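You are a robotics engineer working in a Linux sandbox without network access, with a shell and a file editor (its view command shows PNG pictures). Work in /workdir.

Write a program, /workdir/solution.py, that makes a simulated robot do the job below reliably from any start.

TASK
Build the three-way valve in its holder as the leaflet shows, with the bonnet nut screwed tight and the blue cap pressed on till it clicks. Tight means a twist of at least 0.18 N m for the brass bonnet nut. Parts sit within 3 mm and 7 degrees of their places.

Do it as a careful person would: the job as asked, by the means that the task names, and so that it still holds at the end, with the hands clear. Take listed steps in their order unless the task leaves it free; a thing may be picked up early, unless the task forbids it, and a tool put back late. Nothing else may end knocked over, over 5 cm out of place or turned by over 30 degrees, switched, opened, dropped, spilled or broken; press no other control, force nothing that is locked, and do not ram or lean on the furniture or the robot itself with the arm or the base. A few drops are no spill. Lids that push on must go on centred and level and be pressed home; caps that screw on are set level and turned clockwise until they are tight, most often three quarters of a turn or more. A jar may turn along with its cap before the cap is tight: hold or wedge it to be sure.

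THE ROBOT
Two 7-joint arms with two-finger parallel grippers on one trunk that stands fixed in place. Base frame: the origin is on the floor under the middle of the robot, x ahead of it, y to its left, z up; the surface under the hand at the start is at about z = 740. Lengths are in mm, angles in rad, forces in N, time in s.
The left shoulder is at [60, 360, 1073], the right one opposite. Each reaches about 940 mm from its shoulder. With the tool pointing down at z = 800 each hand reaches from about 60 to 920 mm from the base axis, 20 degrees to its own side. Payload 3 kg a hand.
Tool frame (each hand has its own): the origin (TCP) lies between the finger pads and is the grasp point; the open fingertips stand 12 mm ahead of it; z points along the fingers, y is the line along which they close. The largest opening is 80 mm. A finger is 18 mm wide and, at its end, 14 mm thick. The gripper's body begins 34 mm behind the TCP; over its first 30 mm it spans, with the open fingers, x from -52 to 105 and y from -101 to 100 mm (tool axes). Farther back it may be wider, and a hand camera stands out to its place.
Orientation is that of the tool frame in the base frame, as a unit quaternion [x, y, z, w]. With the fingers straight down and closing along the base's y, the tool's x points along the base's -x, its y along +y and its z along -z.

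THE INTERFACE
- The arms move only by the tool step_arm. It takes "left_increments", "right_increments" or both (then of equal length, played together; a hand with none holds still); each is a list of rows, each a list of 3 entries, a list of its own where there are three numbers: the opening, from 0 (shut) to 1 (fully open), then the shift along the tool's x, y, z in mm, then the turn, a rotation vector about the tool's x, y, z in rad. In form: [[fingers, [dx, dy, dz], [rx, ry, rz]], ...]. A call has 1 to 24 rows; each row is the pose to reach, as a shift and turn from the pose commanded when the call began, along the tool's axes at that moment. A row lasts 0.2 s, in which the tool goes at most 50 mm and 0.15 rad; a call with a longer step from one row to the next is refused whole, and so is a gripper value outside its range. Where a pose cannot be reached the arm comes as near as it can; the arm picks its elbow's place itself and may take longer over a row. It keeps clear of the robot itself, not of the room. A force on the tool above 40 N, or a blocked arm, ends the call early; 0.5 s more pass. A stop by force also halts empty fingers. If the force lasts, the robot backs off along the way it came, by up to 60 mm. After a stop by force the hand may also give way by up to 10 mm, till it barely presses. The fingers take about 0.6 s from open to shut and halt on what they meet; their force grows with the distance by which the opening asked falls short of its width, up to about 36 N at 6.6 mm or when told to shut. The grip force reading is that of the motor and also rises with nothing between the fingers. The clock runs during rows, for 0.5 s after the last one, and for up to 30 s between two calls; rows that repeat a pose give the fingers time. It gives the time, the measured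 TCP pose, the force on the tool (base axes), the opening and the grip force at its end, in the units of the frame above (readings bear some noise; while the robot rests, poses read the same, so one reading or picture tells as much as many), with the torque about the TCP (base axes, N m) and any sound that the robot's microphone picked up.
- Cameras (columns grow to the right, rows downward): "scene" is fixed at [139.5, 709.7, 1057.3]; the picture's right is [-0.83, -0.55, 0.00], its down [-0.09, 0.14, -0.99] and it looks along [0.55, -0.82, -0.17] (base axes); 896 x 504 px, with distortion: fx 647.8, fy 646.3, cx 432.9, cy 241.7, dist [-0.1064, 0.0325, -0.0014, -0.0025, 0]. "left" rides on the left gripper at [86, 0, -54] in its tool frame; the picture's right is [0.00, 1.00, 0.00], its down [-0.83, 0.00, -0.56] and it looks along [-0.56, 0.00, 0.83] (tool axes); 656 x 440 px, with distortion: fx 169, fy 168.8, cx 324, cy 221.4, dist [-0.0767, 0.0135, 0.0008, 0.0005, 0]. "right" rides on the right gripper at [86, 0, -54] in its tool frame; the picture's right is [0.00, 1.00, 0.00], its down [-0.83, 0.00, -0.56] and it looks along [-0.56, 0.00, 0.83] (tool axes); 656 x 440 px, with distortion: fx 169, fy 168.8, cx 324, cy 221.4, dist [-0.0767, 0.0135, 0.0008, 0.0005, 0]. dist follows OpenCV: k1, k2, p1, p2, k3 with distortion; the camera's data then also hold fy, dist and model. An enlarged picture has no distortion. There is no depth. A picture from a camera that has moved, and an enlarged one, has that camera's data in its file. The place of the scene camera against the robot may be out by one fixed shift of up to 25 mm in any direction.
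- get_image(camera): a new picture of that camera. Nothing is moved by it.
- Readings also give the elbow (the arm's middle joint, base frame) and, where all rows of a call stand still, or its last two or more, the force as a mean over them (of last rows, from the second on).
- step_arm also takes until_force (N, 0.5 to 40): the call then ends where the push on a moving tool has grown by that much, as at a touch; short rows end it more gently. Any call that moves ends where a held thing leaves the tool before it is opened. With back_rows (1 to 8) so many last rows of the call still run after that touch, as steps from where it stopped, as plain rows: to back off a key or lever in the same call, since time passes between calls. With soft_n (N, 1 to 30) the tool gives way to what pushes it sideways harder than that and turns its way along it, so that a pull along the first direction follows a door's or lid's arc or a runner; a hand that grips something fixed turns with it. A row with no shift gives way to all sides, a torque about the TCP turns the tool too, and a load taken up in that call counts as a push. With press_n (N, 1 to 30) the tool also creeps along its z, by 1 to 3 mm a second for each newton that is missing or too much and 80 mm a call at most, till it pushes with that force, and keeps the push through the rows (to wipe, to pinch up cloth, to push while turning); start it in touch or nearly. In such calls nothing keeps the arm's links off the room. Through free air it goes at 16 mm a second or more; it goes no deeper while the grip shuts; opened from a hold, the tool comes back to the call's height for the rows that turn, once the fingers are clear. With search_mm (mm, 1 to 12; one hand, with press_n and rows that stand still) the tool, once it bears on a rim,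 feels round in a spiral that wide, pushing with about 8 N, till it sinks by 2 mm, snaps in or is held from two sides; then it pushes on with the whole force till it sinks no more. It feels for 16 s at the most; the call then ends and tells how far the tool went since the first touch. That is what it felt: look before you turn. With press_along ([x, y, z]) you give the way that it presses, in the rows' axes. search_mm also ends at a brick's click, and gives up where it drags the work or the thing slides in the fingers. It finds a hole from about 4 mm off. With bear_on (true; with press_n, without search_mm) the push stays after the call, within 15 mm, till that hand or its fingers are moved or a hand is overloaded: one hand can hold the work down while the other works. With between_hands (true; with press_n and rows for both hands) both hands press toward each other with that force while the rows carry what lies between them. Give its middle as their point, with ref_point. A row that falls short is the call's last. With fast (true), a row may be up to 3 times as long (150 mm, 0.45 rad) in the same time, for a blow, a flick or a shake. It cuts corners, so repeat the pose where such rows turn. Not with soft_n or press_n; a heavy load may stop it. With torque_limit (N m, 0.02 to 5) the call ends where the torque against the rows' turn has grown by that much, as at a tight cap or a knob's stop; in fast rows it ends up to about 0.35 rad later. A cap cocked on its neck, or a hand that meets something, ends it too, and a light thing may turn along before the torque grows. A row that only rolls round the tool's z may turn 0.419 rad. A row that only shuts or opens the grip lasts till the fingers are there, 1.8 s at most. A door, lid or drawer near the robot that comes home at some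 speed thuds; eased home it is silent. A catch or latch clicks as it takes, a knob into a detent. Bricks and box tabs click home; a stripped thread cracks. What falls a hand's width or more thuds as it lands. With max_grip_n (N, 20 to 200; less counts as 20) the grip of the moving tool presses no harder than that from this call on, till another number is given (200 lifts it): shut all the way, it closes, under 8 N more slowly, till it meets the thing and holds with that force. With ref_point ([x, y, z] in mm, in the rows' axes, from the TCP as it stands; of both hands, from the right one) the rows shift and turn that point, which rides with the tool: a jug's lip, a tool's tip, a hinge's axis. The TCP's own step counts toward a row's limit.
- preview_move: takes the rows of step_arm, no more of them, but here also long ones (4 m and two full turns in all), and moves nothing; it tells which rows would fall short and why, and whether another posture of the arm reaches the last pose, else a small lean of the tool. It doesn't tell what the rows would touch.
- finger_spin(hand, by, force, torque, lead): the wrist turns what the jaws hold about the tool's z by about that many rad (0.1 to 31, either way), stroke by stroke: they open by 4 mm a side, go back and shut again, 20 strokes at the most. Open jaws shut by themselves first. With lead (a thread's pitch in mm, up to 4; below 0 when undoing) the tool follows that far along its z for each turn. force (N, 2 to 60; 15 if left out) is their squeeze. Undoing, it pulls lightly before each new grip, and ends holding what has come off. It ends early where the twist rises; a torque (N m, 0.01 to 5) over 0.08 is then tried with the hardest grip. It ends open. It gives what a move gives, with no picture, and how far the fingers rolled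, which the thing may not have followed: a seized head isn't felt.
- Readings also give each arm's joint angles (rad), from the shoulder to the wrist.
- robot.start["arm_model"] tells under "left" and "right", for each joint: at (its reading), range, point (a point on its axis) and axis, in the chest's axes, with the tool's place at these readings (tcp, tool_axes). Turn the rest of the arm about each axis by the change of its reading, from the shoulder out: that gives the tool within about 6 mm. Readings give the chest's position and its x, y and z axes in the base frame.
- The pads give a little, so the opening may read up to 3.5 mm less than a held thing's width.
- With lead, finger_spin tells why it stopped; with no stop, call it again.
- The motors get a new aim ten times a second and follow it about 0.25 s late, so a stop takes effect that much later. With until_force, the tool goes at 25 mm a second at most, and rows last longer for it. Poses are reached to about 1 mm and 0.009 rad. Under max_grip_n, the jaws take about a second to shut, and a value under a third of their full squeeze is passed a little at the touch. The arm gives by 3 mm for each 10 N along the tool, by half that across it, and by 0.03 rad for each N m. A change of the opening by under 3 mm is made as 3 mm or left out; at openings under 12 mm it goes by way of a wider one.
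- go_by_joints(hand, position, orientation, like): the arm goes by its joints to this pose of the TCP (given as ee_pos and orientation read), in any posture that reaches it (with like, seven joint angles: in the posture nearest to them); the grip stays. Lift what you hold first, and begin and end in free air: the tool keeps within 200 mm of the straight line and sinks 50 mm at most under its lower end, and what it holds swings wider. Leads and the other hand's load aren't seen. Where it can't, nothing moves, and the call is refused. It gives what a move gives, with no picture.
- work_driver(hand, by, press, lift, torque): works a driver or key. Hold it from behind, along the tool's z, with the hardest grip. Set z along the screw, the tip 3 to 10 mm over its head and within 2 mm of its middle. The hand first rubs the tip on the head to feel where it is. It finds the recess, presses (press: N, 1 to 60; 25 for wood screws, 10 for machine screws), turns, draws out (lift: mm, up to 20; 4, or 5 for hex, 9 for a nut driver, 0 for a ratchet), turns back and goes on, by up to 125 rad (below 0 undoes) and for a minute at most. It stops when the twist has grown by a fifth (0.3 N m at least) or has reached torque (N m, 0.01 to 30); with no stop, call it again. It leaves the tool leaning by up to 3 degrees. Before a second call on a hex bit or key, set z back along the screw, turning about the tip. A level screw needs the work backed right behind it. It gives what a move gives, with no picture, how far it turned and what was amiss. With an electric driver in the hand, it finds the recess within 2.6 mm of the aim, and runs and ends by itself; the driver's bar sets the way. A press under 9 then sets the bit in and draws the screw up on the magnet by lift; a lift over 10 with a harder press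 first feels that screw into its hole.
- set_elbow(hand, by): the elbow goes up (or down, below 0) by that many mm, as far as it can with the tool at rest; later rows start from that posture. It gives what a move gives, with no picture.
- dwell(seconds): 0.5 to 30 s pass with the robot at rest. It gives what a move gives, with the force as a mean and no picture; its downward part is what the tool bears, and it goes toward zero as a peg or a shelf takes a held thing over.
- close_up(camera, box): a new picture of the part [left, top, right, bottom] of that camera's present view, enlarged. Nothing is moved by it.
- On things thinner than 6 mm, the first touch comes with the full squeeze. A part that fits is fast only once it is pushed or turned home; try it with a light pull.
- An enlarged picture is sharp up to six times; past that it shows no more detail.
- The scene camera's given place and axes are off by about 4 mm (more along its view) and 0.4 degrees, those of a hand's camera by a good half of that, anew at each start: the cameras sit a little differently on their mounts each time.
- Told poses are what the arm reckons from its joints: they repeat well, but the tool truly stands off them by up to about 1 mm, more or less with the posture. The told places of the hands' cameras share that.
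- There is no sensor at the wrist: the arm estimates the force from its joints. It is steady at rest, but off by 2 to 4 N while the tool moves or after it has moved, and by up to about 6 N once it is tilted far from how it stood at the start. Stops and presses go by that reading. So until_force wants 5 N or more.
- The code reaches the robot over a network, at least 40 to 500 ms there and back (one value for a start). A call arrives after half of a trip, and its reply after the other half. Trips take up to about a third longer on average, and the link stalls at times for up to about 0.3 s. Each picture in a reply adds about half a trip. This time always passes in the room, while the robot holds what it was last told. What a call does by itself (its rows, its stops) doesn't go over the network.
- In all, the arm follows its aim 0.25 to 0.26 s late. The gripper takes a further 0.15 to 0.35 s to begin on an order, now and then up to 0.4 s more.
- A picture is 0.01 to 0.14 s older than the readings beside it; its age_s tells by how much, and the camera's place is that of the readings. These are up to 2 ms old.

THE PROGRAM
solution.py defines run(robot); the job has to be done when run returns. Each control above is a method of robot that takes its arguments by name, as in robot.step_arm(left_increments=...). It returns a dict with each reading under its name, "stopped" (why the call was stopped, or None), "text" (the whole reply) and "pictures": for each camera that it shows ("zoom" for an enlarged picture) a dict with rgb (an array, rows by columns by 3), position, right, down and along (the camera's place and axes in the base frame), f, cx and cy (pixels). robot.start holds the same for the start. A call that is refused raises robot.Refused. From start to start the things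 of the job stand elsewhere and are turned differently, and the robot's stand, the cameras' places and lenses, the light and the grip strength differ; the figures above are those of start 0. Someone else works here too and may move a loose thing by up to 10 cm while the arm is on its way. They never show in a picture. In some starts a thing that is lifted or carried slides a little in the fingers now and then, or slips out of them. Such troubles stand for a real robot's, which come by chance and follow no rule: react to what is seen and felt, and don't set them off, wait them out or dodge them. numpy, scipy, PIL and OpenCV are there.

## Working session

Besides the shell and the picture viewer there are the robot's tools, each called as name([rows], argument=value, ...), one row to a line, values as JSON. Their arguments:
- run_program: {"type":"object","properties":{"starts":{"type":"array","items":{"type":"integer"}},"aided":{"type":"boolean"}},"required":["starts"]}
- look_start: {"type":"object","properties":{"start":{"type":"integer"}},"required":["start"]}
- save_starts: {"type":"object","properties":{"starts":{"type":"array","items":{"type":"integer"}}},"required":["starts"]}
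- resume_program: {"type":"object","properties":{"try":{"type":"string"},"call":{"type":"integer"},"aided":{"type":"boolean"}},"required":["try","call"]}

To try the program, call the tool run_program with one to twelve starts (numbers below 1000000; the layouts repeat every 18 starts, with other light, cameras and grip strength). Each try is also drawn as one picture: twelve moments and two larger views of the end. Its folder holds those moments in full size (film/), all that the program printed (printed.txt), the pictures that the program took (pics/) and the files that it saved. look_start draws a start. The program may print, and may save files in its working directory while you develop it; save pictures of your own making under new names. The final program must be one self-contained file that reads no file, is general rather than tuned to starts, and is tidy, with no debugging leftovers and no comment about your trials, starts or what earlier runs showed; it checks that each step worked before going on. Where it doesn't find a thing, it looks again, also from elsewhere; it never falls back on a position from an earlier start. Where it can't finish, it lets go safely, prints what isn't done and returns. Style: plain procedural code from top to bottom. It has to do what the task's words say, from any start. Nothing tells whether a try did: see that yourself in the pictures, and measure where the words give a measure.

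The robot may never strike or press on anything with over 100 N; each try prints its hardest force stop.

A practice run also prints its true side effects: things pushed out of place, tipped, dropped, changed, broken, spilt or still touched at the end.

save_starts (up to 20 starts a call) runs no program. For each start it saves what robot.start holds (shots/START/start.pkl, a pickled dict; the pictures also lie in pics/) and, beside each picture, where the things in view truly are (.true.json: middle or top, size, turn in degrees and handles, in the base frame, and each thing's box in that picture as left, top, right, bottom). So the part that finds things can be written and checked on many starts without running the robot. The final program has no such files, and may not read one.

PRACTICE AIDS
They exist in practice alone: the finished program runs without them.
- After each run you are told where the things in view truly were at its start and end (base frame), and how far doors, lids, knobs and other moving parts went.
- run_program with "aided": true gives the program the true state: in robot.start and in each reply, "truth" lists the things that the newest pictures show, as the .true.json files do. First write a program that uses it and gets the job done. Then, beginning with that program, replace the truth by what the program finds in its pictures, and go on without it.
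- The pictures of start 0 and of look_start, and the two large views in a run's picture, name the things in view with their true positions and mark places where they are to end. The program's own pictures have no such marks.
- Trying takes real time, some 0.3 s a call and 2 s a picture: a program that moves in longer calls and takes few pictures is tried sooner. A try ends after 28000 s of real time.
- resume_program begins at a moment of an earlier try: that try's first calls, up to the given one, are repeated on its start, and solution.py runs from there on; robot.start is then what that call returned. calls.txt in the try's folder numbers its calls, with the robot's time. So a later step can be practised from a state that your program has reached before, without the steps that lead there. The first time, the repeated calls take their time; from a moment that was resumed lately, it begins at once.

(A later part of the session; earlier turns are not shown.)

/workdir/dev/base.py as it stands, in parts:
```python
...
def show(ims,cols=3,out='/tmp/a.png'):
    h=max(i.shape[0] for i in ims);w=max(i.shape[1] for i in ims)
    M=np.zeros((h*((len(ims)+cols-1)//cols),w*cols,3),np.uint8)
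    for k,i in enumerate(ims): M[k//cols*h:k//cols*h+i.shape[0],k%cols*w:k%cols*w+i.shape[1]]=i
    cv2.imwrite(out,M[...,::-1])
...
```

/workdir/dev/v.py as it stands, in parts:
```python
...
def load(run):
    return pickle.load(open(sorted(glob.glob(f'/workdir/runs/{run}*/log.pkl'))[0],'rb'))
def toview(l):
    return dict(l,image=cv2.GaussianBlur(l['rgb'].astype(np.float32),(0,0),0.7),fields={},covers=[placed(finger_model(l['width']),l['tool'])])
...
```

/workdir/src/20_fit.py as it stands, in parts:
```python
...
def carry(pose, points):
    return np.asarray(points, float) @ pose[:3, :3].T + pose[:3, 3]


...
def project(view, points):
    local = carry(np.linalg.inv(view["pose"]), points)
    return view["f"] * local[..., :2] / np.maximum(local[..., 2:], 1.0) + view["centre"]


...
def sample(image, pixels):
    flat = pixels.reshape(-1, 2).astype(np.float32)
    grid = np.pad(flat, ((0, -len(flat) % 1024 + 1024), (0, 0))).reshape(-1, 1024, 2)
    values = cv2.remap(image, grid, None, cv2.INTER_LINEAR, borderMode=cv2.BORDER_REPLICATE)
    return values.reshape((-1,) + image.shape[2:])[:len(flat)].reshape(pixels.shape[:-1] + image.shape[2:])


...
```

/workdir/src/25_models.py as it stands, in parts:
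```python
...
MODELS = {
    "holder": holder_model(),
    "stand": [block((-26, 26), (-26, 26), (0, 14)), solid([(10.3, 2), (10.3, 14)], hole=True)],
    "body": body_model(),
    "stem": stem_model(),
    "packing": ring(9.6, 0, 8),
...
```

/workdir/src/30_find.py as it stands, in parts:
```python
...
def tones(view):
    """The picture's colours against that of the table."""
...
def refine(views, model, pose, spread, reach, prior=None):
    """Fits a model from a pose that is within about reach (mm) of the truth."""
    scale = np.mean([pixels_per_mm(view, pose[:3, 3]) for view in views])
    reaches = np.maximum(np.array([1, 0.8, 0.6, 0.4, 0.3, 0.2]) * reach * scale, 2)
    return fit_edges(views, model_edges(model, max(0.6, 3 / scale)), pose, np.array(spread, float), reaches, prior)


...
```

```bash
cd /workdir; cat src/50_plan.py src/60_look.py
```

```text
# ---------------------------------------------------------------- keeping track of the table

def cells_near(point, radius):
    return np.hypot(MAP_X - point[0], MAP_Y - point[1]) < radius


def heights_of(name, pose):
    """The map of a thing's heights over the table."""
    heights = np.zeros(MAP_X.shape)
    near = cells_near(pose[:3, 3], 95)
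    levels = np.arange(1, max(pose[2, 3] - TABLE, 0) + 85, 2.0)
    points = np.stack(np.broadcast_arrays(MAP_X[near, None], MAP_Y[near, None], TABLE + levels), -1)
    filled = inside(placed([part for part in MODELS[name] if not part["hole"]], pose), points, -1.0)
    heights[near] = (filled * (levels + 1)).max(1)
    return heights


def note(rig, name, pose):
    """Remembers where a thing is; None for one that is in the hand or lost."""
    rig["poses"].pop(name, None)
    rig["heights"].pop(name, None)
    if pose is not None:
        rig["poses"][name], rig["heights"][name] = pose, heights_of(name, pose)


def obstacles(rig, but=None):
    return np.max([rig["furniture"]] + [heights for name, heights in rig["heights"].items() if name != but], 0)


# ---------------------------------------------------------------- planning

def hand_points(opening, load=0.0):
    """Points on the underside of the fingers, the gripper's body, its camera and a load that hangs so far down."""
    boxes = [((-10, 10), side * (opening / 2 + np.array(y)), (z, z)) for side in (-1, 1)
             for y, z in (((0, 15), 12), ((0, 28), -10))]
    boxes += [((-52, 52), (-101, 101), (-34, -34)), ((-52, -52), (-101, 101), (-100, -34)),
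              ((52, 98), (-24, 24), (-46, -46)), ((112, 112), (-24, 24), (-75, -66))]
    boxes += [((-38, 38), (-38, 38), (load, load))] * (load > 0)
    ranges = [[np.linspace(low, high, int(abs(high - low) / 4) + 1) for low, high in box] for box in boxes]
    return np.vstack([np.stack(np.meshgrid(*axes), -1).reshape(-1, 3) for axes in ranges])


def margins(heights):
    """The obstacles grown by more and more, each with the margin that this gives."""
    return [(margin, ndimage.maximum_filter(heights, 2 * int(margin / CELL) + 1)) for margin in (2, 6, 12, 20)]


def clearance(grown, points):
    """By about how many mm these points keep off the obstacles."""
    cells = np.round((points[:, :2] - [MAP_X[0, 0], MAP_Y[0, 0]]) / CELL).astype(int)
    cells = tuple(np.clip(cells, 0, np.array(MAP_X.shape) - 1).T)
    kept = 0
    for margin, heights in grown:
        below = heights[cells]
        if (points[:, 2] - TABLE < below + np.where(below > 0, 3 + margin / 4, 0.3)).any():
            break
        kept = margin
    return kept


def travel(rig, hand, target):
    """Goes to a pose in free air: straight if it is near and nothing is in the way, else up, across and down."""
    start = rig["aim"][hand]
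    grown = margins(obstacles(rig))
    points = hand_points(max(rig["opening"][hand], width(rig, hand)), rig["load"][hand])
    near = np.linalg.norm((target - start)[:3, 3]) < 130
    for height in [0] * int(near) + [175, 220, 290]:
        up, over = (at_height(pose, max(TABLE + height, pose[2, 3])) for pose in (start, target))
        if all(clearance(grown, carry(pose, points)) >= 12 for pose in path(hand, up, over, 15)):
            break
    move(rig, hand, up, over, target)


def park(rig, hand):
    home = tool_pose([420, 400 * SIDE[hand], 1000], 0)
    if np.linalg.norm((rig["aim"][hand] - home)[:3, 3]) > 20:
        travel(rig, hand, home)


def take_turn(rig, hand):
    """Gets the other arm out of the way."""
    park(rig, HANDS[hand == "left"])


def free_pose(rig, hand, poses):
    """The first of these poses that a hand reaches with room to spare, or None."""
    grown = margins(obstacles(rig))
    points = hand_points(max(rig["opening"][hand], width(rig, hand)), rig["load"][hand])
    return next((pose for pose in poses if reachable(hand, pose) and clearance(grown, carry(pose, points)) >= 12), None)


def grasp_poses(name, pose, tilts):
    height, _, turns = GRIPS[name]
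    yaws = np.radians(np.arange(0, 360, 10)) if turns is None else yaw_of(pose) + turns
    for tilt in tilts:
        lift = max(0.0, 12 * np.cos(tilt) + 8.5 * abs(np.sin(tilt)) + 1.2 - height)
        for yaw in yaws:
            yield tool_pose(carry(pose, [0, 0, height + lift]), yaw, tilt)


def choose_grasp(rig, name, pose, tilts, usable):
    """The best hand, tool pose and opening for taking a part; usable(hand, grasp) tells if it serves later on."""
    grown = margins(obstacles(rig, name))
    best, best_cost = None, np.inf
    for spare in (22, 11):
        opening = GRIPS[name][1] + spare
        points = hand_points(opening)
        for grasp in grasp_poses(name, pose, tilts):
            hands = [hand for hand in HANDS if reachable(hand, grasp) and usable(hand, grasp)]
            room = clearance(grown, carry(grasp, points)) if hands else 0
            for hand in hands * (room > 0):
                cost = (60 / room + (22 - spare) / 4 + abs(wrap(tool_yaw(grasp) - bearing(hand, grasp)))
                        + max(stretch(hand, grasp) - 640, 0) / 20 + 6 * np.arccos(min(-grasp[2, 2], 1)))
                if cost < best_cost:
                    best, best_cost = (hand, grasp, opening), cost
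    return best
# ---------------------------------------------------------------- measuring

def survey(rig, names, offset=0.0):
    """Looks over the whole table with both hands and notes where these things are."""
    views = []
    for hand in HANDS:
        for x, z in ((750, 1030), (480, 1000)):
            travel(rig, hand, tool_pose([x - abs(offset), (210 + offset) * SIDE[hand], z], 0))
            views += [picture(rig, hand, box) for box in SURVEY_BOXES]
    bare = bare_table(views)
    rig["furniture"] = furniture_heights(bare)
    rig["table"] = open_table(bare, rig["furniture"])
    for name in names:
        note(rig, name, None)
    for name in sorted(names, key=lambda name: -LOOKS[name][1]):
        pose, share = search(views, name, rig["table"] & (obstacles(rig) == 0))
        if DEBUG and (share < .45 or len(names) < 10): print('survey', name, None if pose is None else brief(pose), round(share, 2))
        if share > 0.3:
            note(rig, name, pose)


def middle(name, pose):
    return carry(pose, [0, 0, HEIGHTS[name] / 2])


def two_views(rig, hand, hover, point, radius):
    """Views of a point from beside a pose and from that pose, where the hand stays."""
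    heading = turn([0, 0, tool_yaw(hover)])
    shifts = ([75, 0, 10], [40, 60, 10], [40, -60, 10], [0, 70, 10], [0, -70, 10], [-70, 0, 0], [0, 0, 70])
    aside = free_pose(rig, hand, (shifted(hover, heading @ shift) for shift in shifts))
    views = []
    for pose in [hover] if aside is None else [aside, hover]:
        travel(rig, hand, pose)
        views.append(look_at(rig, hand, point, radius))
    return views


def cover(views, rig, but):
    """Tells the views what may hide things in them."""
    for name, pose in rig["poses"].items():
        if name not in but and any(np.linalg.norm((pose - rig["poses"][other])[:2, 3]) < 120 for other in but):
            for view in views:
                view["covers"].append(placed(MODELS[name], pose))


def colour_share(views, pose, points, ranges):
    """The share of these points of a thing that have a colour."""
    return np.mean([sample(coloured(view, ranges), project(view, carry(pose, points))).mean() for view in views])


def body_evidence(views, pose):
    """How well brass shows where a pose has the body's ports, and its green band where that should be."""
    ports = [[r * np.cos(a), r * np.sin(a), z] for a in PORTS for r in (28, 31, 34) for z in (10, 14, 18)]
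    band = [[x, y, 12 + np.sqrt(10.6 ** 2 - y ** 2)] for x in (20, 21, 22) for y in (-4, -2, 0, 2, 4)]
    return (colour_share(views, pose, ports, LOOKS["body"][3])
            + 0.2 * colour_share(views, pose, band, [(0.15, 3), (0.1, 3), (-3, 3)]))


def examine(views, name, pose):
    """The pose of a part that was last seen at about this one, and the share of its edges that were found."""
    period = LOOKS[name][0]
    turns = np.arange(0, period + 1e-3, np.radians(10))
    starts = [pose @ upright(0, 0, 0, angle) for angle in turns]
    groups = [starts[k:k + 9] for k in range(0, 36, 9)] if name == "body" else [starts]
    fits = []
    for group in groups:
        start = best_match(views, MODELS[name], group, grid(0.8, 7, 7), 0.7)
        fits.append(refine(views, MODELS[name], start, [9, 9, 0.5, 0, 0, 0.3 * bool(period)], 1.8, at_height(start, TABLE)))
    if DEBUG and name == 'body': print('  body', [(round(np.degrees(yaw_of(p))), round(q, 2), round(float(body_evidence(views, p)), 2)) for p, q in fits])
    return max(fits, key=lambda fit: fit[1] + (body_evidence(views, fit[0]) if name == "body" else 0))


def bore_darkness(view, pose):
    """For each side of the stem's plug that faces a view: how much darker than the rest its middle is."""
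    eye = carry(np.linalg.inv(pose), view["pose"][:3, 3])
    found = {}
    for side in range(4):
        if abs(wrap(np.arctan2(eye[1], eye[0]) - side * np.pi / 2)) < np.radians(56):
            levels = []
            for heights in ((8, 9.5, 11, 12.5), (17.5, 19, 20.5)):
                points = [[9.6 * np.cos(a), 9.6 * np.sin(a), z] for z in heights
                          for a in side * np.pi / 2 + np.array([-0.25, -0.12, 0, 0.12, 0.25])]
                levels.append(sample(tones(view), project(view, carry(pose, points)))[:, 2].mean())
            found[side] = levels[1] - levels[0]
    return found


def turn_stem_right(rig, hand):
    """Walks round the standing stem till its one blank side is known, and notes the pose accordingly."""
    pose, darkness = rig["poses"]["stem"], {}
    for corner in (0, 2, 1, 3):
        yaw = yaw_of(pose) + np.pi / 4 + corner * np.pi / 2
        stands = [tool_pose(carry(upright(*pose[:3, 3], yaw), [-back, 0, z]), yaw) for z in (105, 150) for back in (45, 15, -15)]
        stand = free_pose(rig, hand, stands)
        if stand is not None:
            travel(rig, hand, stand)
            view = look_at(rig, hand, carry(pose, [0, 0, 30]), 40)
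            seen, _ = refine([view], MODELS["stem"], pose, [1, 1, 0.1, 0, 0, 0], 1.5)
            for side, dark in bore_darkness(view, seen).items():
                darkness.setdefault(side, []).append(dark)
        means = {side: np.mean(values) for side, values in darkness.items()}
        if DEBUG: print('  bores', {k: np.round(v, 2).tolist() for k, v in darkness.items()})
        blank = [side for side in range(4) if means.get(side, 0) < 0.25]
        if len(blank) == 1:
            break
    else:
        if len(means) < 4:
            raise Trouble("the stem's bores can't be seen")
        blank = [min(means, key=means.get)]
    note(rig, "stem", pose @ upright(0, 0, 0, (blank[0] - 1) * np.pi / 2))


def measure_held(rig, hand, name, held):
    """A part's pose in the hand, which it may have slid from."""
    view = look_at(rig, hand, middle(name, rig["aim"][hand] @ held), 1.2 * max(LOOKS[name][1], HEIGHTS[name] / 2) + 12)
    view = dict(view, pose=rig["mount"][hand], covers=[finger_model(view["width"])])
    spin = 0.1 * bool(LOOKS[name][0])
    same, same_share = refine([view], MODELS[name], held, [1, 1, 0.15, 0.004, 0.004, spin], 1.5)
    tipped = [pose_of(axes=turn([0, angle, 0])) @ held for angle in np.radians(np.arange(-24, 25, 4))]
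    start = best_match([view], MODELS[name], tipped, grid(0.7, 9, 0, 9), 0.5)
    slid, slid_share = refine([view], MODELS[name], start, [3, 0.5, 3, 0.01, 0.1, spin], 1.5)
    if DEBUG: print('  held', name, held[:3, 3].round(1), 'same', same[:3, 3].round(1), round(same_share, 2), 'slid', slid[:3, 3].round(1), np.degrees(Rotation.from_matrix(slid[:3, :3] @ held[:3, :3].T).as_rotvec()).round(1), round(slid_share, 2))
    return (slid, slid_share) if slid_share > same_share + 0.1 else (same, same_share)


def built_model(rig):
    """The holder and all that is in it, in the holder's frame."""
    back = np.linalg.inv(rig["poses"]["holder"])
    return sum((placed(MODELS[name], back @ rig["poses"][name]) for name in rig["built"]), MODELS["holder"])


def measure_valve(rig, views):
    """Notes where these views have the holder and what is in it."""
    old = rig["poses"]["holder"]
    model = built_model(rig)
    start = best_match(views, model, [old], grid(0.8, 4, 4), 0.8)
    new, share = refine(views, model, start, [9, 9, 0.5, 0.001, 0.001, 0.03], 1.8, upright(*start[:2, 3], TABLE, yaw_of(old)))
    if DEBUG: print('  valve', brief(new), round(share, 2))
    if share < 0.3:
        raise Trouble("the holder isn't seen as it should be")
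    for name in ["holder"] + rig["built"]:
        note(rig, name, new @ np.linalg.inv(old) @ rig["poses"][name])


def measure_built(rig, views, name):
    """Notes where a part that is in the holder stands within its play."""
    views = [dict(view, covers=list(view["covers"])) for view in views]
    cover(views, rig, [name])
    lean = 0.008 * (name == "stem")
    pose, share = refine(views, MODELS[name], rig["poses"][name], [0.5, 0.5, 0.2, lean, lean, 0.06], 1.5)
    if DEBUG: print('  built', name, brief(np.linalg.inv(rig['poses']['holder']) @ pose), round(share, 2))
    if share > 0.25:
        note(rig, name, pose)


def seat_of(rig, name):
    """Where a part belongs."""
    holder = rig["poses"]["holder"]
    base = holder if name == "body" else rig["poses"]["body" if name == "stem" else "stem"]
    x, y, _ = carry(base, [0, 0, {"body": 0, "stem": 50}.get(name, 66)])
    return upright(x, y, holder[2, 3] + SEATS[name], yaw_of(base if name == "handle" else holder))


def find_on_valve(rig, views, name):
    """Where on the valve's axis a part is, or None."""
    seat = seat_of(rig, name)
    note(rig, name, seat)
    views = [dict(view, covers=list(view["covers"])) for view in views]
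    cover(views, rig, [name])
    note(rig, name, None)
    period = LOOKS[name][0]
    turns = np.radians(np.arange(-30, 31, 10) if name in ("nut", "handle") else [0])
    fits = []
    for rise in np.arange(0, 126 - SEATS[name] if name not in ("body", "stem") else 36, 6.0):
        poses = [seat @ upright(0, 0, rise, angle) for angle in turns]
        start = best_match(views, MODELS[name], poses, grid(0.7, 1.5, 1.5, 3), 0.6)
        fits.append(refine(views, MODELS[name], start, [0.6, 0.6, 2, 0.02, 0.02, 0.1 * bool(period)], 1.5))
        if rise == 0 and fits[0][1] > 0.5:
            break
    pose, share = max(fits, key=lambda fit: fit[1])
    if DEBUG: print('  on valve', name, brief(np.linalg.inv(seat) @ pose), [round(f[1], 2) for f in fits])
    return pose if share > 0.3 else None
```

```bash
cd /workdir; cat src/70_task.py; cat dev/debug.py dev/base.py dev/v.py dev/mk.sh
```

```text
# ---------------------------------------------------------------- handling parts

def loose_parts(rig):
    return [name for name in ORDER if name not in rig["built"]]


def last_seen(rig, name):
    """Where a loose part was last seen; if it is lost, the table is searched from new places."""
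    for offset in (0, -60, 70):
        if name in rig["poses"]:
            break
        survey(rig, ["stand"] + loose_parts(rig), offset)
    if name not in rig["poses"]:
        raise Trouble(f"the {name} isn't found")
    return rig["poses"][name]


def setting_poses(rig, name, held, near):
    """The tool poses that hold a part in its seat, those first that are turned least from the pose near."""
    seat = seat_of(rig, name)
    if name in ("body", "stem", "handle"):
        turns = [0, np.pi] if name == "handle" else [0]
    else:
        headings = [0, np.pi] if name == "cap" else np.radians(np.arange(0, 360, 30))
        turns = np.array(headings) - tool_yaw(held_upright(held))
    poses = [seat @ upright(0, 0, 0, angle) @ np.linalg.inv(held) for angle in turns]
    return sorted(poses, key=lambda pose: abs(wrap(tool_yaw(pose) - tool_yaw(near))))


def held_upright(held):
    """The tool's pose in the frame of the part that it holds."""
    return np.linalg.inv(held)


def plan(rig, name):
    """A hand, grasp and opening for a part, and whether the part can go to the valve in that grasp."""
    pose = rig["poses"][name]

    def serves(hand, grasp):
        return any(reachable(hand, goal) for goal in setting_poses(rig, name, np.linalg.inv(grasp) @ pose, grasp))

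    choice = choose_grasp(rig, name, pose, [0], serves)
    if choice is not None:
        return (*choice, True)
    choice = choose_grasp(rig, name, pose, np.radians([0, 8, 14, 20, 24, -14, -24, -32]), lambda hand, grasp: True)
    if choice is None:
        note(rig, name, None)
        raise Trouble(f"no hand can get at the {name}")
    return (*choice, False)


def hover_over(name, pose, grasp):
    return at_height(grasp, max(grasp[2, 3] + 45, middle(name, pose)[2] + HEIGHTS[name] / 2 + 35))


def approach(rig, name):
    """Brings a hand over a part and measures the part from there. Returns the plan for taking it."""
    for _ in range(5):
        pose = last_seen(rig, name)
        hand, grasp, opening, direct = plan(rig, name)
        take_turn(rig, hand)
        rig["opening"][hand] = 80.0
        if DEBUG: rig['tag'] = (name, 'table')
        views = two_views(rig, hand, hover_over(name, pose, grasp), middle(name, pose), LOOKS[name][1] + 35)
        seen, share = examine(views, name, pose)
        if DEBUG: print('t%.0f' % rig['reading']['t'], name, hand, 'direct' if direct else 'FETCH', 'tilt %.0f' % np.degrees(np.arccos(min(1, -grasp[2, 2]))), 'yaw %.0f' % np.degrees(tool_yaw(grasp)), 'table', brief(seen), round(share, 2))
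        if share < 0.35:
            note(rig, name, None)
            continue
        if name == "stem" and rig["stem known"]:
            seen = seen @ upright(0, 0, 0, np.pi / 2 * np.round(wrap(yaw_of(pose) - yaw_of(seen)) / (np.pi / 2)))
        note(rig, name, seen)
        if name == "stem" and direct and not rig["stem known"]:
            if DEBUG: rig['tag'] = (name, 'bores')
            turn_stem_right(rig, hand)
            rig["stem known"] = True
            continue
        turned = wrap(yaw_of(seen) - yaw_of(pose), LOOKS[name][0]) if LOOKS[name][0] else 0
        if abs(turned) < 0.2:
            grasp = pose_of(seen[:3, 3], turn([0, 0, turned])) @ pose_of(-pose[:3, 3]) @ grasp
            return hand, grasp, opening, direct
    raise Trouble(f"the {name} isn't seen clearly")


def take(rig, hand, name, grasp, opening):
    """Grips a part from above and lifts it. Returns its pose in the hand."""
    pose = rig["poses"][name]
    rig["opening"][hand] = opening
    move(rig, hand, at_height(grasp, rig["aim"][hand][2, 3]), settle=4)
    if feel(rig, hand, grasp, 7, 4) and rig["aim"][hand][2, 3] > grasp[2, 3] + 2:
        note(rig, name, None)
        raise Trouble(f"the fingers met something on their way to the {name}")
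    set_opening(rig, hand, 0)
    note(rig, name, None)
    if not GRIPS[name][1] - 3.5 < width(rig, hand) < GRIPS[name][1] + 1.5:
        set_opening(rig, hand, opening)
        raise Trouble(f"the fingers didn't close on the {name}")
    if DEBUG: rig['tag'] = (name, 'gripped')
    held = np.linalg.inv(look_at(rig, hand, middle(name, pose), 45)["tool"]) @ pose
    held[1, 3] = 0
    rig["load"][hand], rig["held"][hand] = GRIPS[name][0] + 4, (name, held)
    move(rig, hand, at_height(rig["aim"][hand], max(TABLE + 175, rig["aim"][hand][2, 3] + 60)), step=20, settle=0)
    return held


def still_held(rig, hand, name):
    """Measures the part in a hand anew."""
    if DEBUG: rig['tag'] = (name, 'held')
    held, share = measure_held(rig, hand, name, rig["held"][hand][1])
    if width(rig, hand) < 2:
        raise Trouble(f"the {name} has left the hand")
    rig["held"][hand] = name, held
    return held


def let_go(rig, hand):
    """Opens the fingers a little and draws the hand up."""
    set_opening(rig, hand, min(width(rig, hand) + 10, 80))
    rig["load"][hand], rig["held"][hand] = 0, None
    move(rig, hand, shifted(rig["aim"][hand], [0, 0, 55]), step=15, settle=0)


def put_down(rig, hand):
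    """Stands the part that a hand holds on a free spot of the table within easy reach."""
    name = rig["held"][hand][0]
    held = still_held(rig, hand, name)
    now = rig["aim"][hand]
    heights = obstacles(rig)
    room = np.minimum(ndimage.distance_transform_edt((heights == 0) & rig["table"]) - LOOKS[name][1] / CELL,
                      0.5 * ndimage.distance_transform_edt(heights < 40)) * CELL
    out = np.hypot(MAP_X - shoulder(hand)[0], MAP_Y - shoulder(hand)[1])
    cost = (np.hypot(MAP_X - now[0, 3], MAP_Y - now[1, 3]) + 12 * np.maximum(65 - room, 0)
            + 8 * np.maximum(abs(out - 560) - 120, 0))[::8, ::8]
    goals = []
    for cell in np.argsort(cost, axis=None)[:60]:
        spot = MAP_X[::8, ::8].flat[cell], MAP_Y[::8, ::8].flat[cell], TABLE
        for extra in (0, 0.6, -0.6):
            goals.append(upright(*spot, tool_yaw(now) - tool_yaw(held_upright(held)) + extra) @ np.linalg.inv(held))
    grown, points = margins(heights), hand_points(width(rig, hand) + 10)
    goal = next((goal for goal in goals if reachable(hand, goal)
                 and clearance(grown, carry(shifted(goal, [0, 0, 3]), points)) >= 12), None)
    if goal is None:
        raise Trouble(f"there is no room to put the {name} down")
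    travel(rig, hand, shifted(goal, [0, 0, 25]))
    move(rig, hand, shifted(goal, [0, 0, 10]), step=8, settle=0)
    feel(rig, hand, shifted(goal, [0, 0, -8]), 5, 1.5)
    pose = rig["aim"][hand] @ held
    let_go(rig, hand)
    note(rig, name, upright(*pose[:2, 3], TABLE, yaw_of(pose)))
    rig["stem known"] = False


# ---------------------------------------------------------------- building

def valve_top(rig):
    return TABLE + max([45] + [SEATS[name] + HEIGHTS[name] for name in rig["built"]])


def carry_to_valve(rig, hand, name):
    """Brings the held part over its seat. Returns the tool pose that would have it in the seat."""
    near = rig["aim"][hand]
    goal = next(goal for goal in setting_poses(rig, name, rig["held"][hand][1], near) if reachable(hand, goal))
    rise = valve_top(rig) + 24 - seat_of(rig, name)[2, 3]
    if DEBUG: rig['tag'] = (name, 'valve')
    views = two_views(rig, hand, shifted(goal, [0, 0, rise]), rig["poses"]["holder"][:3, 3] + [0, 0, 55], 80)
    held = still_held(rig, hand, name)
    for view in views:
        view["covers"].append(placed(MODELS[name], view["tool"] @ held))
    measure_valve(rig, views)
    if name != "body":
        measure_built(rig, views, "body" if name == "stem" else "stem")
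    return setting_poses(rig, name, held, goal)[0]


def lower(rig, hand, name, goal):
    """Lowers the held part onto its seat. Tells by how much it stays short of where the hand can take it."""
    end = {"packing": 12, "nut": 5.5, "cap": 1.2}.get(name, 0)
    move(rig, hand, shifted(goal, [0, 0, valve_top(rig) + 5 - seat_of(rig, name)[2, 3]]), step=8, settle=0)
    feel(rig, hand, shifted(goal, [0, 0, end - (0 if name == "packing" else 6)]), 9)
    short = rig["aim"][hand][2, 3] - goal[2, 3] - end
    if DEBUG: print('  lowered', name, 'short %.1f' % short, 'off', (rig['aim'][hand] - goal)[:2, 3].round(1))
    if short > 2:
        play(rig, hand, [rig["aim"][hand]] * 4, press_n=9, search_mm=3)
        short = rig["aim"][hand][2, 3] - goal[2, 3] - end
        if DEBUG: print('  searched', name, 'short %.1f' % short, 'off', (rig['aim'][hand] - goal)[:2, 3].round(1))
    return short


def screw_nut(rig, hand):
    """Turns the nut down till it has withstood the twist twice running."""
    stops = 0
    for _ in range(6):
        reading = rig["reading"] = rig["robot"].finger_spin(hand=hand, by=12, force=20, torque=NUT_TWIST, lead=1.5)
        rig["aim"][hand] = shifted(measured(rig, hand), rig["offset"][hand])
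        rig["opening"][hand] = width(rig, hand)
        if DEBUG: print('  spin', reading[hand + '_ee_pos'], extra(reading))
        stops = stops + 1 if "rose to the torque" in reading["text"] else 0
        if stops == 2:
            return True
    return False


def press_cap(rig, hand):
    """Presses the cap with the shut fingertips till it clicks."""
    top = seat_of(rig, "cap")[:3, 3] + [0, 0, HEIGHTS["cap"] + 12]
    pressing = tool_pose(top, tool_yaw(rig["aim"][hand]))
    rig["opening"][hand] = 0.0
    move(rig, hand, shifted(pressing, [0, 0, 30]), settle=6)
    move(rig, hand, shifted(pressing, [0, 0, 8]), step=8, settle=0)
    feel(rig, hand, shifted(pressing, [0, 0, -14]), 24, 1.2)
    move(rig, hand, shifted(pressing, [0, 0, 30]), step=15, settle=0)


def look_at_valve(rig, hand, name):
    """Where a part is on the valve once the hand has let go of it, or None."""
    holder = rig["poses"]["holder"]
    top = max(valve_top(rig), TABLE + SEATS[name] + HEIGHTS[name])
    yaw = tool_yaw(rig["aim"][hand])
    rig["opening"][hand] = 80.0
    if DEBUG: rig['tag'] = (name, 'after')
    views = []
    for back in (0, 50):
        stand = tool_pose(carry(upright(*holder[:2, 3], top + 30, yaw), [-back, back / 2, 0]), yaw)
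        if reachable(hand, stand):
            move(rig, hand, stand)
            views.append(look_at(rig, hand, holder[:3, 3] + [0, 0, 62], 72))
    measure_valve(rig, views)
    return find_on_valve(rig, views, name)


def install(rig, name):
    """Takes a part to its place in the valve and checks that it sits there."""
    for _ in range(5):
        hand, grasp, opening, direct = approach(rig, name)
        take(rig, hand, name, grasp, opening)
        if direct:
            break
        put_down(rig, hand)
    else:
        raise Trouble(f"the {name} can't be taken so that it reaches its place")
    goal = carry_to_valve(rig, hand, name)
    rig["heard"] = ""
    lower(rig, hand, name, goal)
    if name == "nut" and not screw_nut(rig, hand):
        raise Trouble("the nut doesn't get tight")
    if name == "cap":
        feel(rig, hand, shifted(goal, [0, 0, -10]), 18, 1.2)
    let_go(rig, hand)
    if name == "cap" and "snap" not in rig["heard"]:
        press_cap(rig, hand)
    pose = look_at_valve(rig, hand, name)
    note(rig, name, pose)
    if pose is None or abs(pose[2, 3] - seat_of(rig, name)[2, 3]) > 2:
        raise Trouble(f"the {name} isn't in its place")
    note(rig, name, at_height(pose, seat_of(rig, name)[2, 3]))
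    rig["built"].append(name)


def free_hands(rig):
    """After a mishap: puts down what a hand still holds and brings both hands up."""
    for hand in HANDS:
        if rig["held"][hand] is not None and width(rig, hand) > 2:
            move(rig, hand, at_height(rig["aim"][hand], max(rig["aim"][hand][2, 3], TABLE + 200)), step=15)
            put_down(rig, hand)
        rig["load"][hand], rig["held"][hand] = 0, None
        move(rig, hand, at_height(rig["aim"][hand], max(rig["aim"][hand][2, 3], TABLE + 175)), step=20, settle=0)
    rig["stem known"] = False


def build(rig):
    for hand in HANDS:
        travel(rig, hand, tool_pose([480, 210 * SIDE[hand], 1000], 0))
        calibrate(rig, hand)
    survey(rig, list(LOOKS))
    for name in ORDER:
        for attempt in range(6):
            try:
                install(rig, name)
                break
            except Trouble as trouble:
                print(f"Mishap: {trouble}")
                free_hands(rig)
        else:
            raise Trouble(f"the {name} could not be put in")


def run(robot):
    rig = {"robot": robot, "reading": robot.start, "heard": "", "poses": {}, "heights": {}, "built": [],
           "furniture": np.zeros(MAP_X.shape), "stem known": False}
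    rig["aim"] = {hand: measured(rig, hand) for hand in HANDS}
    for key, value in (("mount", camera_mount()), ("offset", np.zeros(3)), ("opening", 80.0), ("load", 0), ("held", None)):
        rig[key] = dict.fromkeys(HANDS, value)
    if DEBUG: RIG.append(rig)
    try:
        build(rig)
        print("The valve is built.")
    except Trouble as trouble:
        print(f"Not done: {trouble}. Still to go in: {', '.join(loose_parts(rig))}.")
    for hand in HANDS:
        park(rig, hand)
import pickle, time
DEBUG = True
LOG = []
np.set_printoptions(precision=2, suppress=True, linewidth=200)
def extra(r):
    return [l[:90] for l in r['text'].split('\n') if not l.startswith(('left_', 'right_', 'chest', 't:', 'left joints', 'right joints'))]
def log_move(rig, hand, options):
    r = rig["reading"]
    if extra(r) or 'press_n' in options or options.get('until_force', 8) != 8:
        print('  t%.0f' % r['t'], hand[0], options or '', r[hand + '_ee_pos'], 'F', r[hand + '_ft_force'], 'w', r[hand + '_width'], [l.replace('the force on the tool changed by as much as was asked', 'touch').split(';')[0] for l in extra(r)])
def log_view(rig, hand, view, shot):
    view['id'] = len(LOG)
    LOG.append(dict(hand=hand, rgb=shot['rgb'], f=view['f'], centre=view['centre'], pose=view['pose'], tool=view['tool'], width=view['width'], t=rig['reading']['t'], tag=rig.get('tag'), poses=dict(rig['poses'])))
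def dump(rig):
    pickle.dump(dict(views=LOG, rig={k: v for k, v in rig.items() if k in ('mount', 'poses', 'aim', 'opening', 'built', 'furniture', 'table')}), open('log.pkl', 'wb'))
def brief(P):
    return '%s yaw %.1f lean %.1f' % (P[:3, 3].round(1), np.degrees(yaw_of(P)), np.degrees(lean_of(P)))
RIG = []
plain_run = run
def run(robot):
    try:
        plain_run(robot)
    finally:
        dump(RIG[0])
        print('.' * 1500)
import sys;sys.path.insert(0,'/workdir/dev')
from data import *
DEBUG=False
for f in sorted(glob.glob('/workdir/src/[1-8]*.py')): exec(compile(open(f).read(),f,'exec'))
np.set_printoptions(precision=3,suppress=True,linewidth=170)
_a=np.radians(34.25)
MOUNT=pose_of([85.3,0,-55],np.array([[0,1,0],[-np.cos(_a),0,-np.sin(_a)],[-np.sin(_a),0,np.cos(_a)]]).T)
def told(z):
    C=np.stack([z['right'],z['down'],z['along']],1)
    return pose_of(z['position'],Rotation.from_matrix(C).as_matrix())
def mkview(z,pose,covers=()):
    return dict(pose=pose,f=z['f'],centre=np.array([z['cx'],z['cy']]),image=cv2.GaussianBlur(z['rgb'].astype(np.float32),(0,0),0.7),covers=list(covers),rgb=z["rgb"],fields={})
def overlay(view,pts,k=1,gain=1.0,im=None,col=(255,0,255)):
    if im is None:
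        im=np.clip(255*(view['image']/255)**(1/gain),0,255).astype(np.uint8)
        im=cv2.resize(im,None,fx=k,fy=k,interpolation=cv2.INTER_CUBIC)
    for u,v in project(view,pts):
        if abs(u)<5000 and abs(v)<5000: cv2.circle(im,(int(round(((u+.5)*k-.5)*16)),int(round(((v+.5)*k-.5)*16))),10,col,-1,cv2.LINE_AA,4)
    return im
def show(ims,cols=3,out='/tmp/a.png'):
    h=max(i.shape[0] for i in ims);w=max(i.shape[1] for i in ims)
    M=np.zeros((h*((len(ims)+cols-1)//cols),w*cols,3),np.uint8)
    for k,i in enumerate(ims): M[k//cols*h:k//cols*h+i.shape[0],k%cols*w:k%cols*w+i.shape[1]]=i
    cv2.imwrite(out,M[...,::-1])
def views_of(S,C,f):
    return [dict(mkview(z,told(z)@C[h]),hand=h,tag=t,r=r) for h,z,r,t in S if f(h,t)]
def ray(v,uv):
    d=v['pose'][:3,:3]@np.r_[(np.array(uv)-v['centre'])/v['f'],1];return v['pose'][:3,3],unit(d)
def onz(v,uv,z):
    o,d=ray(v,uv);return o+d*(z-o[2])/d[2]
def true_pose(n,t):
    c=t['centre'];P=upright(c[0],c[1],740,np.radians(t['yaw']))
    return P@upright(0,12,0) if n=='body' else P
# usage: v.py run cols scale filter...   (filter: substring of tag, or ids)
from base import *
def load(run):
    return pickle.load(open(sorted(glob.glob(f'/workdir/runs/{run}*/log.pkl'))[0],'rb'))
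def toview(l):
    return dict(l,image=cv2.GaussianBlur(l['rgb'].astype(np.float32),(0,0),0.7),fields={},covers=[placed(finger_model(l['width']),l['tool'])])
if __name__=='__main__':
    L=load(sys.argv[1])['views'];k=float(sys.argv[3]);ims=[]
    for i,l in enumerate(L):
        t=' '.join(map(str,l['tag'] or ()))
        if any(f==str(i) or (not f.isdigit() and f in t) for f in sys.argv[4:]):
            im=cv2.resize(np.clip(255*(l['rgb']/255)**.75,0,255).astype(np.uint8),None,fx=k,fy=k,interpolation=cv2.INTER_AREA)
            cv2.putText(im,f'{i} {t} t{l["t"]:.0f}',(4,14),0,.5,(255,255,0),1);ims.append(im)
    show(ims,int(sys.argv[2]))
#!/bin/bash
# usage: mk.sh extra.py  -> dev build
cd /workdir; (for f in src/[1-8]*.py dev/debug.py "$@"; do cat $f; echo; echo; done) > solution.py; python3 -m py_compile solution.py
```

```bash
cd /workdir; cat dev/data.py; cd dev; python3 v.py 014 2 0.9 "stem bores" ; ls ../runs/014*; cut -c1-220 ../runs/014*/printed.txt | head -60
```

```text
import pickle,glob,json,numpy as np
def shots(run):
    return pickle.load(open(glob.glob(f'/workdir/runs/{run}/shots.pkl')[0],'rb'))
def survey(s):
    return shots(f'00[56]_start{s}')
KEY={'green-marked valve body':'body','steel valve stem':'stem','white packing ring':'packing','black steel gland':'gland','yellow dust ring':'dust','red wing handle':'handle','brass bonnet nut':'nut','blue stem cap':'cap','plug stand':'stand','leaflet':'leaflet'}
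def truth(s):
    T={}
    for c in ['scene','left','right']:
        for t in json.load(open(f'/workdir/shots/{s%18}/pics/000_{c}.true.json'))['things']: T[KEY[t['name']]]=t
    return T
calls.txt
film
film.png
log.pkl
pics
printed.txt
solution.py
calib left [-0.6  0.6 -0.4] 0.95
calib right [-0.2  0.7  1.7] 0.97
  body [(-47, 0.69, 0.86), (43, 0.51, 0.59), (133, 0.57, 0.55), (-137, 0.52, 0.59)]
t54 body left direct tilt 0 yaw -76 table [521.1 -46.4 740.6] yaw -46.7 lean 0.0 0.69
  t64 l {'until_force': 7} [521.4, -47.0, 783.1] F [0.5, 0.9, 0.4] w 49.6 []
  held body [-0.1  0.  42.8] same [ 0.4 -0.  42.8] 0.66 slid [ 0.4  0.  42.7] [-0.1 -0.1 -0.2] 0.69
  valve [650.2 -30.  739.6] yaw -90.2 lean 0.0 0.87
  t79 l {'until_force': 9} [650.3, -30.8, 813.6] F [1.7, -0.7, 0.6] w 27.9 ['stopped in row 14 (left hand): touch']
  lowered body short 1.4 off [ 0.8 -0.3]
  valve [650.  -30.  739.6] yaw -90.1 lean 0.0 0.74
  on valve body [0.4 0.8 0.9] yaw -0.3 lean 0.4 [0.74]
t98 stem right direct tilt 0 yaw 4 table [518.   38.9 740.7] yaw 95.8 lean 0.0 0.74
  bores {2: [-0.07999999821186066], 3: [-0.009999999776482582]}
  bores {2: [-0.07999999821186066], 3: [-0.009999999776482582], 0: [0.3499999940395355], 1: [0.05999999865889549]}
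  bores {2: [-0.07999999821186066], 3: [-0.009999999776482582, -0.029999999329447746], 0: [0.3499999940395355, 0.05999999865889549], 1: [0.05999999865889549]}
  bores {2: [-0.07999999821186066, 0.23999999463558197], 3: [-0.009999999776482582, -0.029999999329447746], 0: [0.3499999940395355, 0.05999999865889549], 1: [0.05999999865889549, 0.03999999910593033]}
t131 stem right direct tilt 0 yaw 6 table [517.9  38.8 740.4] yaw -85.9 lean 0.0 0.67
  t136 r {'until_force': 7} [518.5, 38.0, 807.8] F [1.1, 0.9, -1.1] w 28.6 []
  held stem [ 0.5  0.  67.9] same [ 0.8 -0.2 67.9] 0.76 slid [ 1.4 -0.2 66.9] [-0.1 -0.3 -0. ] 0.8
  valve [650.1 -29.1 739.2] yaw -90.1 lean 0.0 0.78
  built body [ 0.5  0.4 30. ] yaw 0.1 lean 0.4 0.7
  t153 r {'until_force': 9} [652.0, -29.9, 854.6] F [0.3, -0.2, -0.2] w 6.2 ['stopped in row 24 (right hand): touch']
  lowered stem short 1.4 off [0.6 1.2]
  valve [650.3 -29.1 739. ] yaw -90.1 lean 0.0 0.69
  on valve stem [-0.8 -0.2  2.2] yaw -0.2 lean 0.1 [0.75]
Mishap: the stem isn't in its place
t165 stem right direct tilt 0 yaw -0 table [658.3 -28.9 740. ] yaw -90.1 lean 0.1 0.38
  bores {2: [0.5099999904632568], 3: [-0.1599999964237213]}
  bores {2: [0.5099999904632568], 3: [-0.1599999964237213], 0: [0.09000000357627869], 1: [0.5099999904632568]}
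  bores {2: [0.5099999904632568], 3: [-0.1599999964237213, -0.2800000011920929], 0: [0.09000000357627869, 0.6200000047683716], 1: [0.5099999904632568]}
Mishap: no hand can get at the stem
survey stand [699.9 249.5 740.1] yaw 0.0 lean 0.0 0.63
survey nut [ 740.5 -120.7  740.4] yaw 31.7 lean 0.0 0.67
survey handle [ 681.5 -180.6  740.1] yaw 15.1 lean 0.0 0.54
survey gland [596.2 102.1 740.4] yaw 0.0 lean 0.0 0.69
survey dust [860.1 -34.5 740.2] yaw 0.0 lean 0.0 0.58
survey packing [751.9 -38.4 740.1] yaw -0.0 lean 0.0 0.52
    stem [520. 598.] 0.35 [513.8 596.6 740. ] 0.22
    stem [ 904. -430.] 0.3 [ 910.  -422.8  740. ] 0.36
    stem [1036.  600.] 0.3 [1036.  600.  740.] 0.0
    stem [898. -92.] 0.28 [895.2 -86.3 740. ] 0.38
    stem [ 896. -102.] 0.28 [ 896.2 -103.2  740. ] 0.36
    stem [1046.  298.] 0.27 [1046.  298.  740.] 0.0
survey stem [895.2 -86.3 740. ] yaw 18.0 lean 0.0 0.38
survey cap [ 855.3 -129.3  740. ] yaw 0.0 lean 0.0 0.65
Mishap: no hand can get at the stem
survey stand [700.  249.7 740.3] yaw -0.1 lean 0.0 0.7
survey nut [ 740.6 -120.7  740.4] yaw 31.8 lean 0.0 0.68
survey handle [ 681.3 -180.7  740.1] yaw 14.8 lean 0.0 0.58
survey gland [596.1 102.3 740.5] yaw 0.0 lean 0.0 0.71
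survey dust [860.2 -34.4 740.2] yaw 0.0 lean 0.0 0.62
survey packing [751.9 -38.4 740.1] yaw -0.0 lean 0.0 0.53
    stem [522. 598.] 0.36 [521.7 596.4 740. ] 0.19
    stem [1038.  602.] 0.3 [1038.  602.  740.] 0.0
    stem [898. -92.] 0.28 [895.5 -86.5 740. ] 0.38
    stem [ 904. -430.] 0.28 [ 911.4 -423.9  740. ] 0.34
    stem [ 896. -104.] 0.27 [894.3 -98.7 740. ] 0.34
    stem [902. -64.] 0.26 [901.6 -60.4 740. ] 0.32
survey stem [895.5 -86.5 740. ] yaw 30.6 lean 0.0 0.38
survey cap [ 855.4 -129.2  740. ] yaw -0.0 lean 0.0 0.64
```

View /tmp/a.png

```text
read_image /tmp/a.png failed: ret.returncode=1, ret.stderr=b'convert: the picture is 1180x14400 pixels; each side may be at most 4096\n'
```

```bash
cd /workdir/dev; python3 - <<'E'
from v import *
L=load('014')['views']
print([(i,l['tag']) for i,l in enumerate(L) if l['tag'] and i<60])
E
```

```text
[(22, ('body', 'table')), (23, ('body', 'table')), (24, ('body', 'gripped')), (25, ('body', 'valve')), (26, ('body', 'valve')), (27, ('body', 'held')), (28, ('body', 'after')), (29, ('body', 'after')), (30, ('stem', 'table')), (31, ('stem', 'table')), (32, ('stem', 'bores')), (33, ('stem', 'bores')), (34, ('stem', 'bores')), (35, ('stem', 'bores')), (36, ('stem', 'table')), (37, ('stem', 'table')), (38, ('stem', 'gripped')), (39, ('stem', 'valve')), (40, ('stem', 'valve')), (41, ('stem', 'held')), (42, ('stem', 'after')), (43, ('stem', 'after')), (44, ('stem', 'table')), (45, ('stem', 'table')), (46, ('stem', 'bores')), (47, ('stem', 'bores')), (48, ('stem', 'bores')), (49, ('stem', 'bores')), (50, ('stem', 'bores')), (51, ('stem', 'bores')), (52, ('stem', 'bores')), (53, ('stem', 'bores')), (54, ('stem', 'bores')), (55, ('stem', 'bores')), (56, ('stem', 'bores')), (57, ('stem', 'bores')), (58, ('stem', 'bores')), (59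, ('stem', 'bores'))]
```

```bash
cd /workdir/dev; python3 v.py 014 3 0.9 30 31 32 33 34 35
```

```text
(no output)
```

View /tmp/a.png

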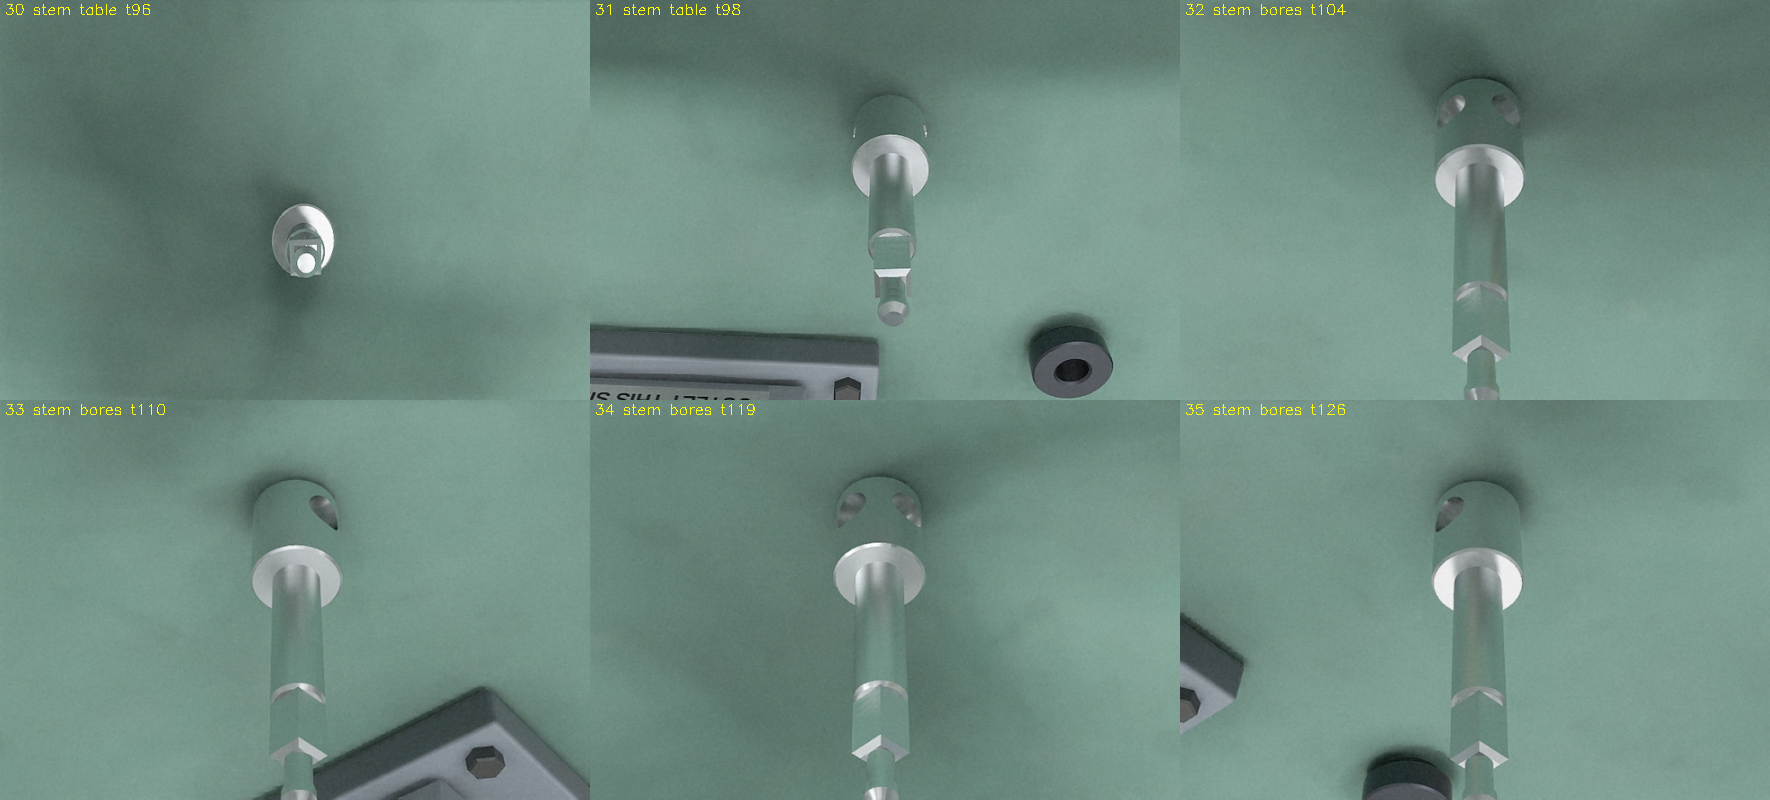

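```bash
cd /workdir/dev; cat > b1.py <<'E'
from v import *
L=load('014')['views']
ims=[]
for i in (31,32,33,34,35):
    v=toview(L[i]);pose=L[32]['poses']['stem']
    seen,q=refine([v],MODELS['stem'],pose,[1,1,.1,0,0,0],1.5)
    a=np.radians(np.arange(-45,315,.5));z=np.arange(26,-1,-.1)
    P=np.stack(np.broadcast_arrays(9.6*np.cos(a)[None],9.6*np.sin(a)[None],z[:,None]),-1)
    px=project(v,carry(seen,P));im=sample(v['image'],px);t=sample(tones(v),px)
    eye=carry(np.linalg.inv(seen),v['pose'][:3,3]);face=(np.cos(a)*eye[0]+np.sin(a)*eye[1]>9.6)
    im=im*face[None,:,None];g=np.clip(128-400*t[...,0],0,255)*face[None]
    both=np.hstack([np.clip(im*1.5,0,255),np.dstack([g]*3)]).astype(np.uint8)
    for zz in (5,10,15,20): both[int((26-zz)*10),::6]=(255,0,0)
    ims.append(both)
    print(i,q,eye.round(0))
show(ims,1)
E
python3 b1.py
```

```text
31 0.715702479338843 [  1.  86. 169.]
32 0.6843702579666161 [-92. -93. 163.]
33 0.6987767584097859 [ 91.  94. 162.]
34 0.6995447647951442 [ 93. -93. 162.]
35 0.685099846390169 [-94.  92. 161.]
```

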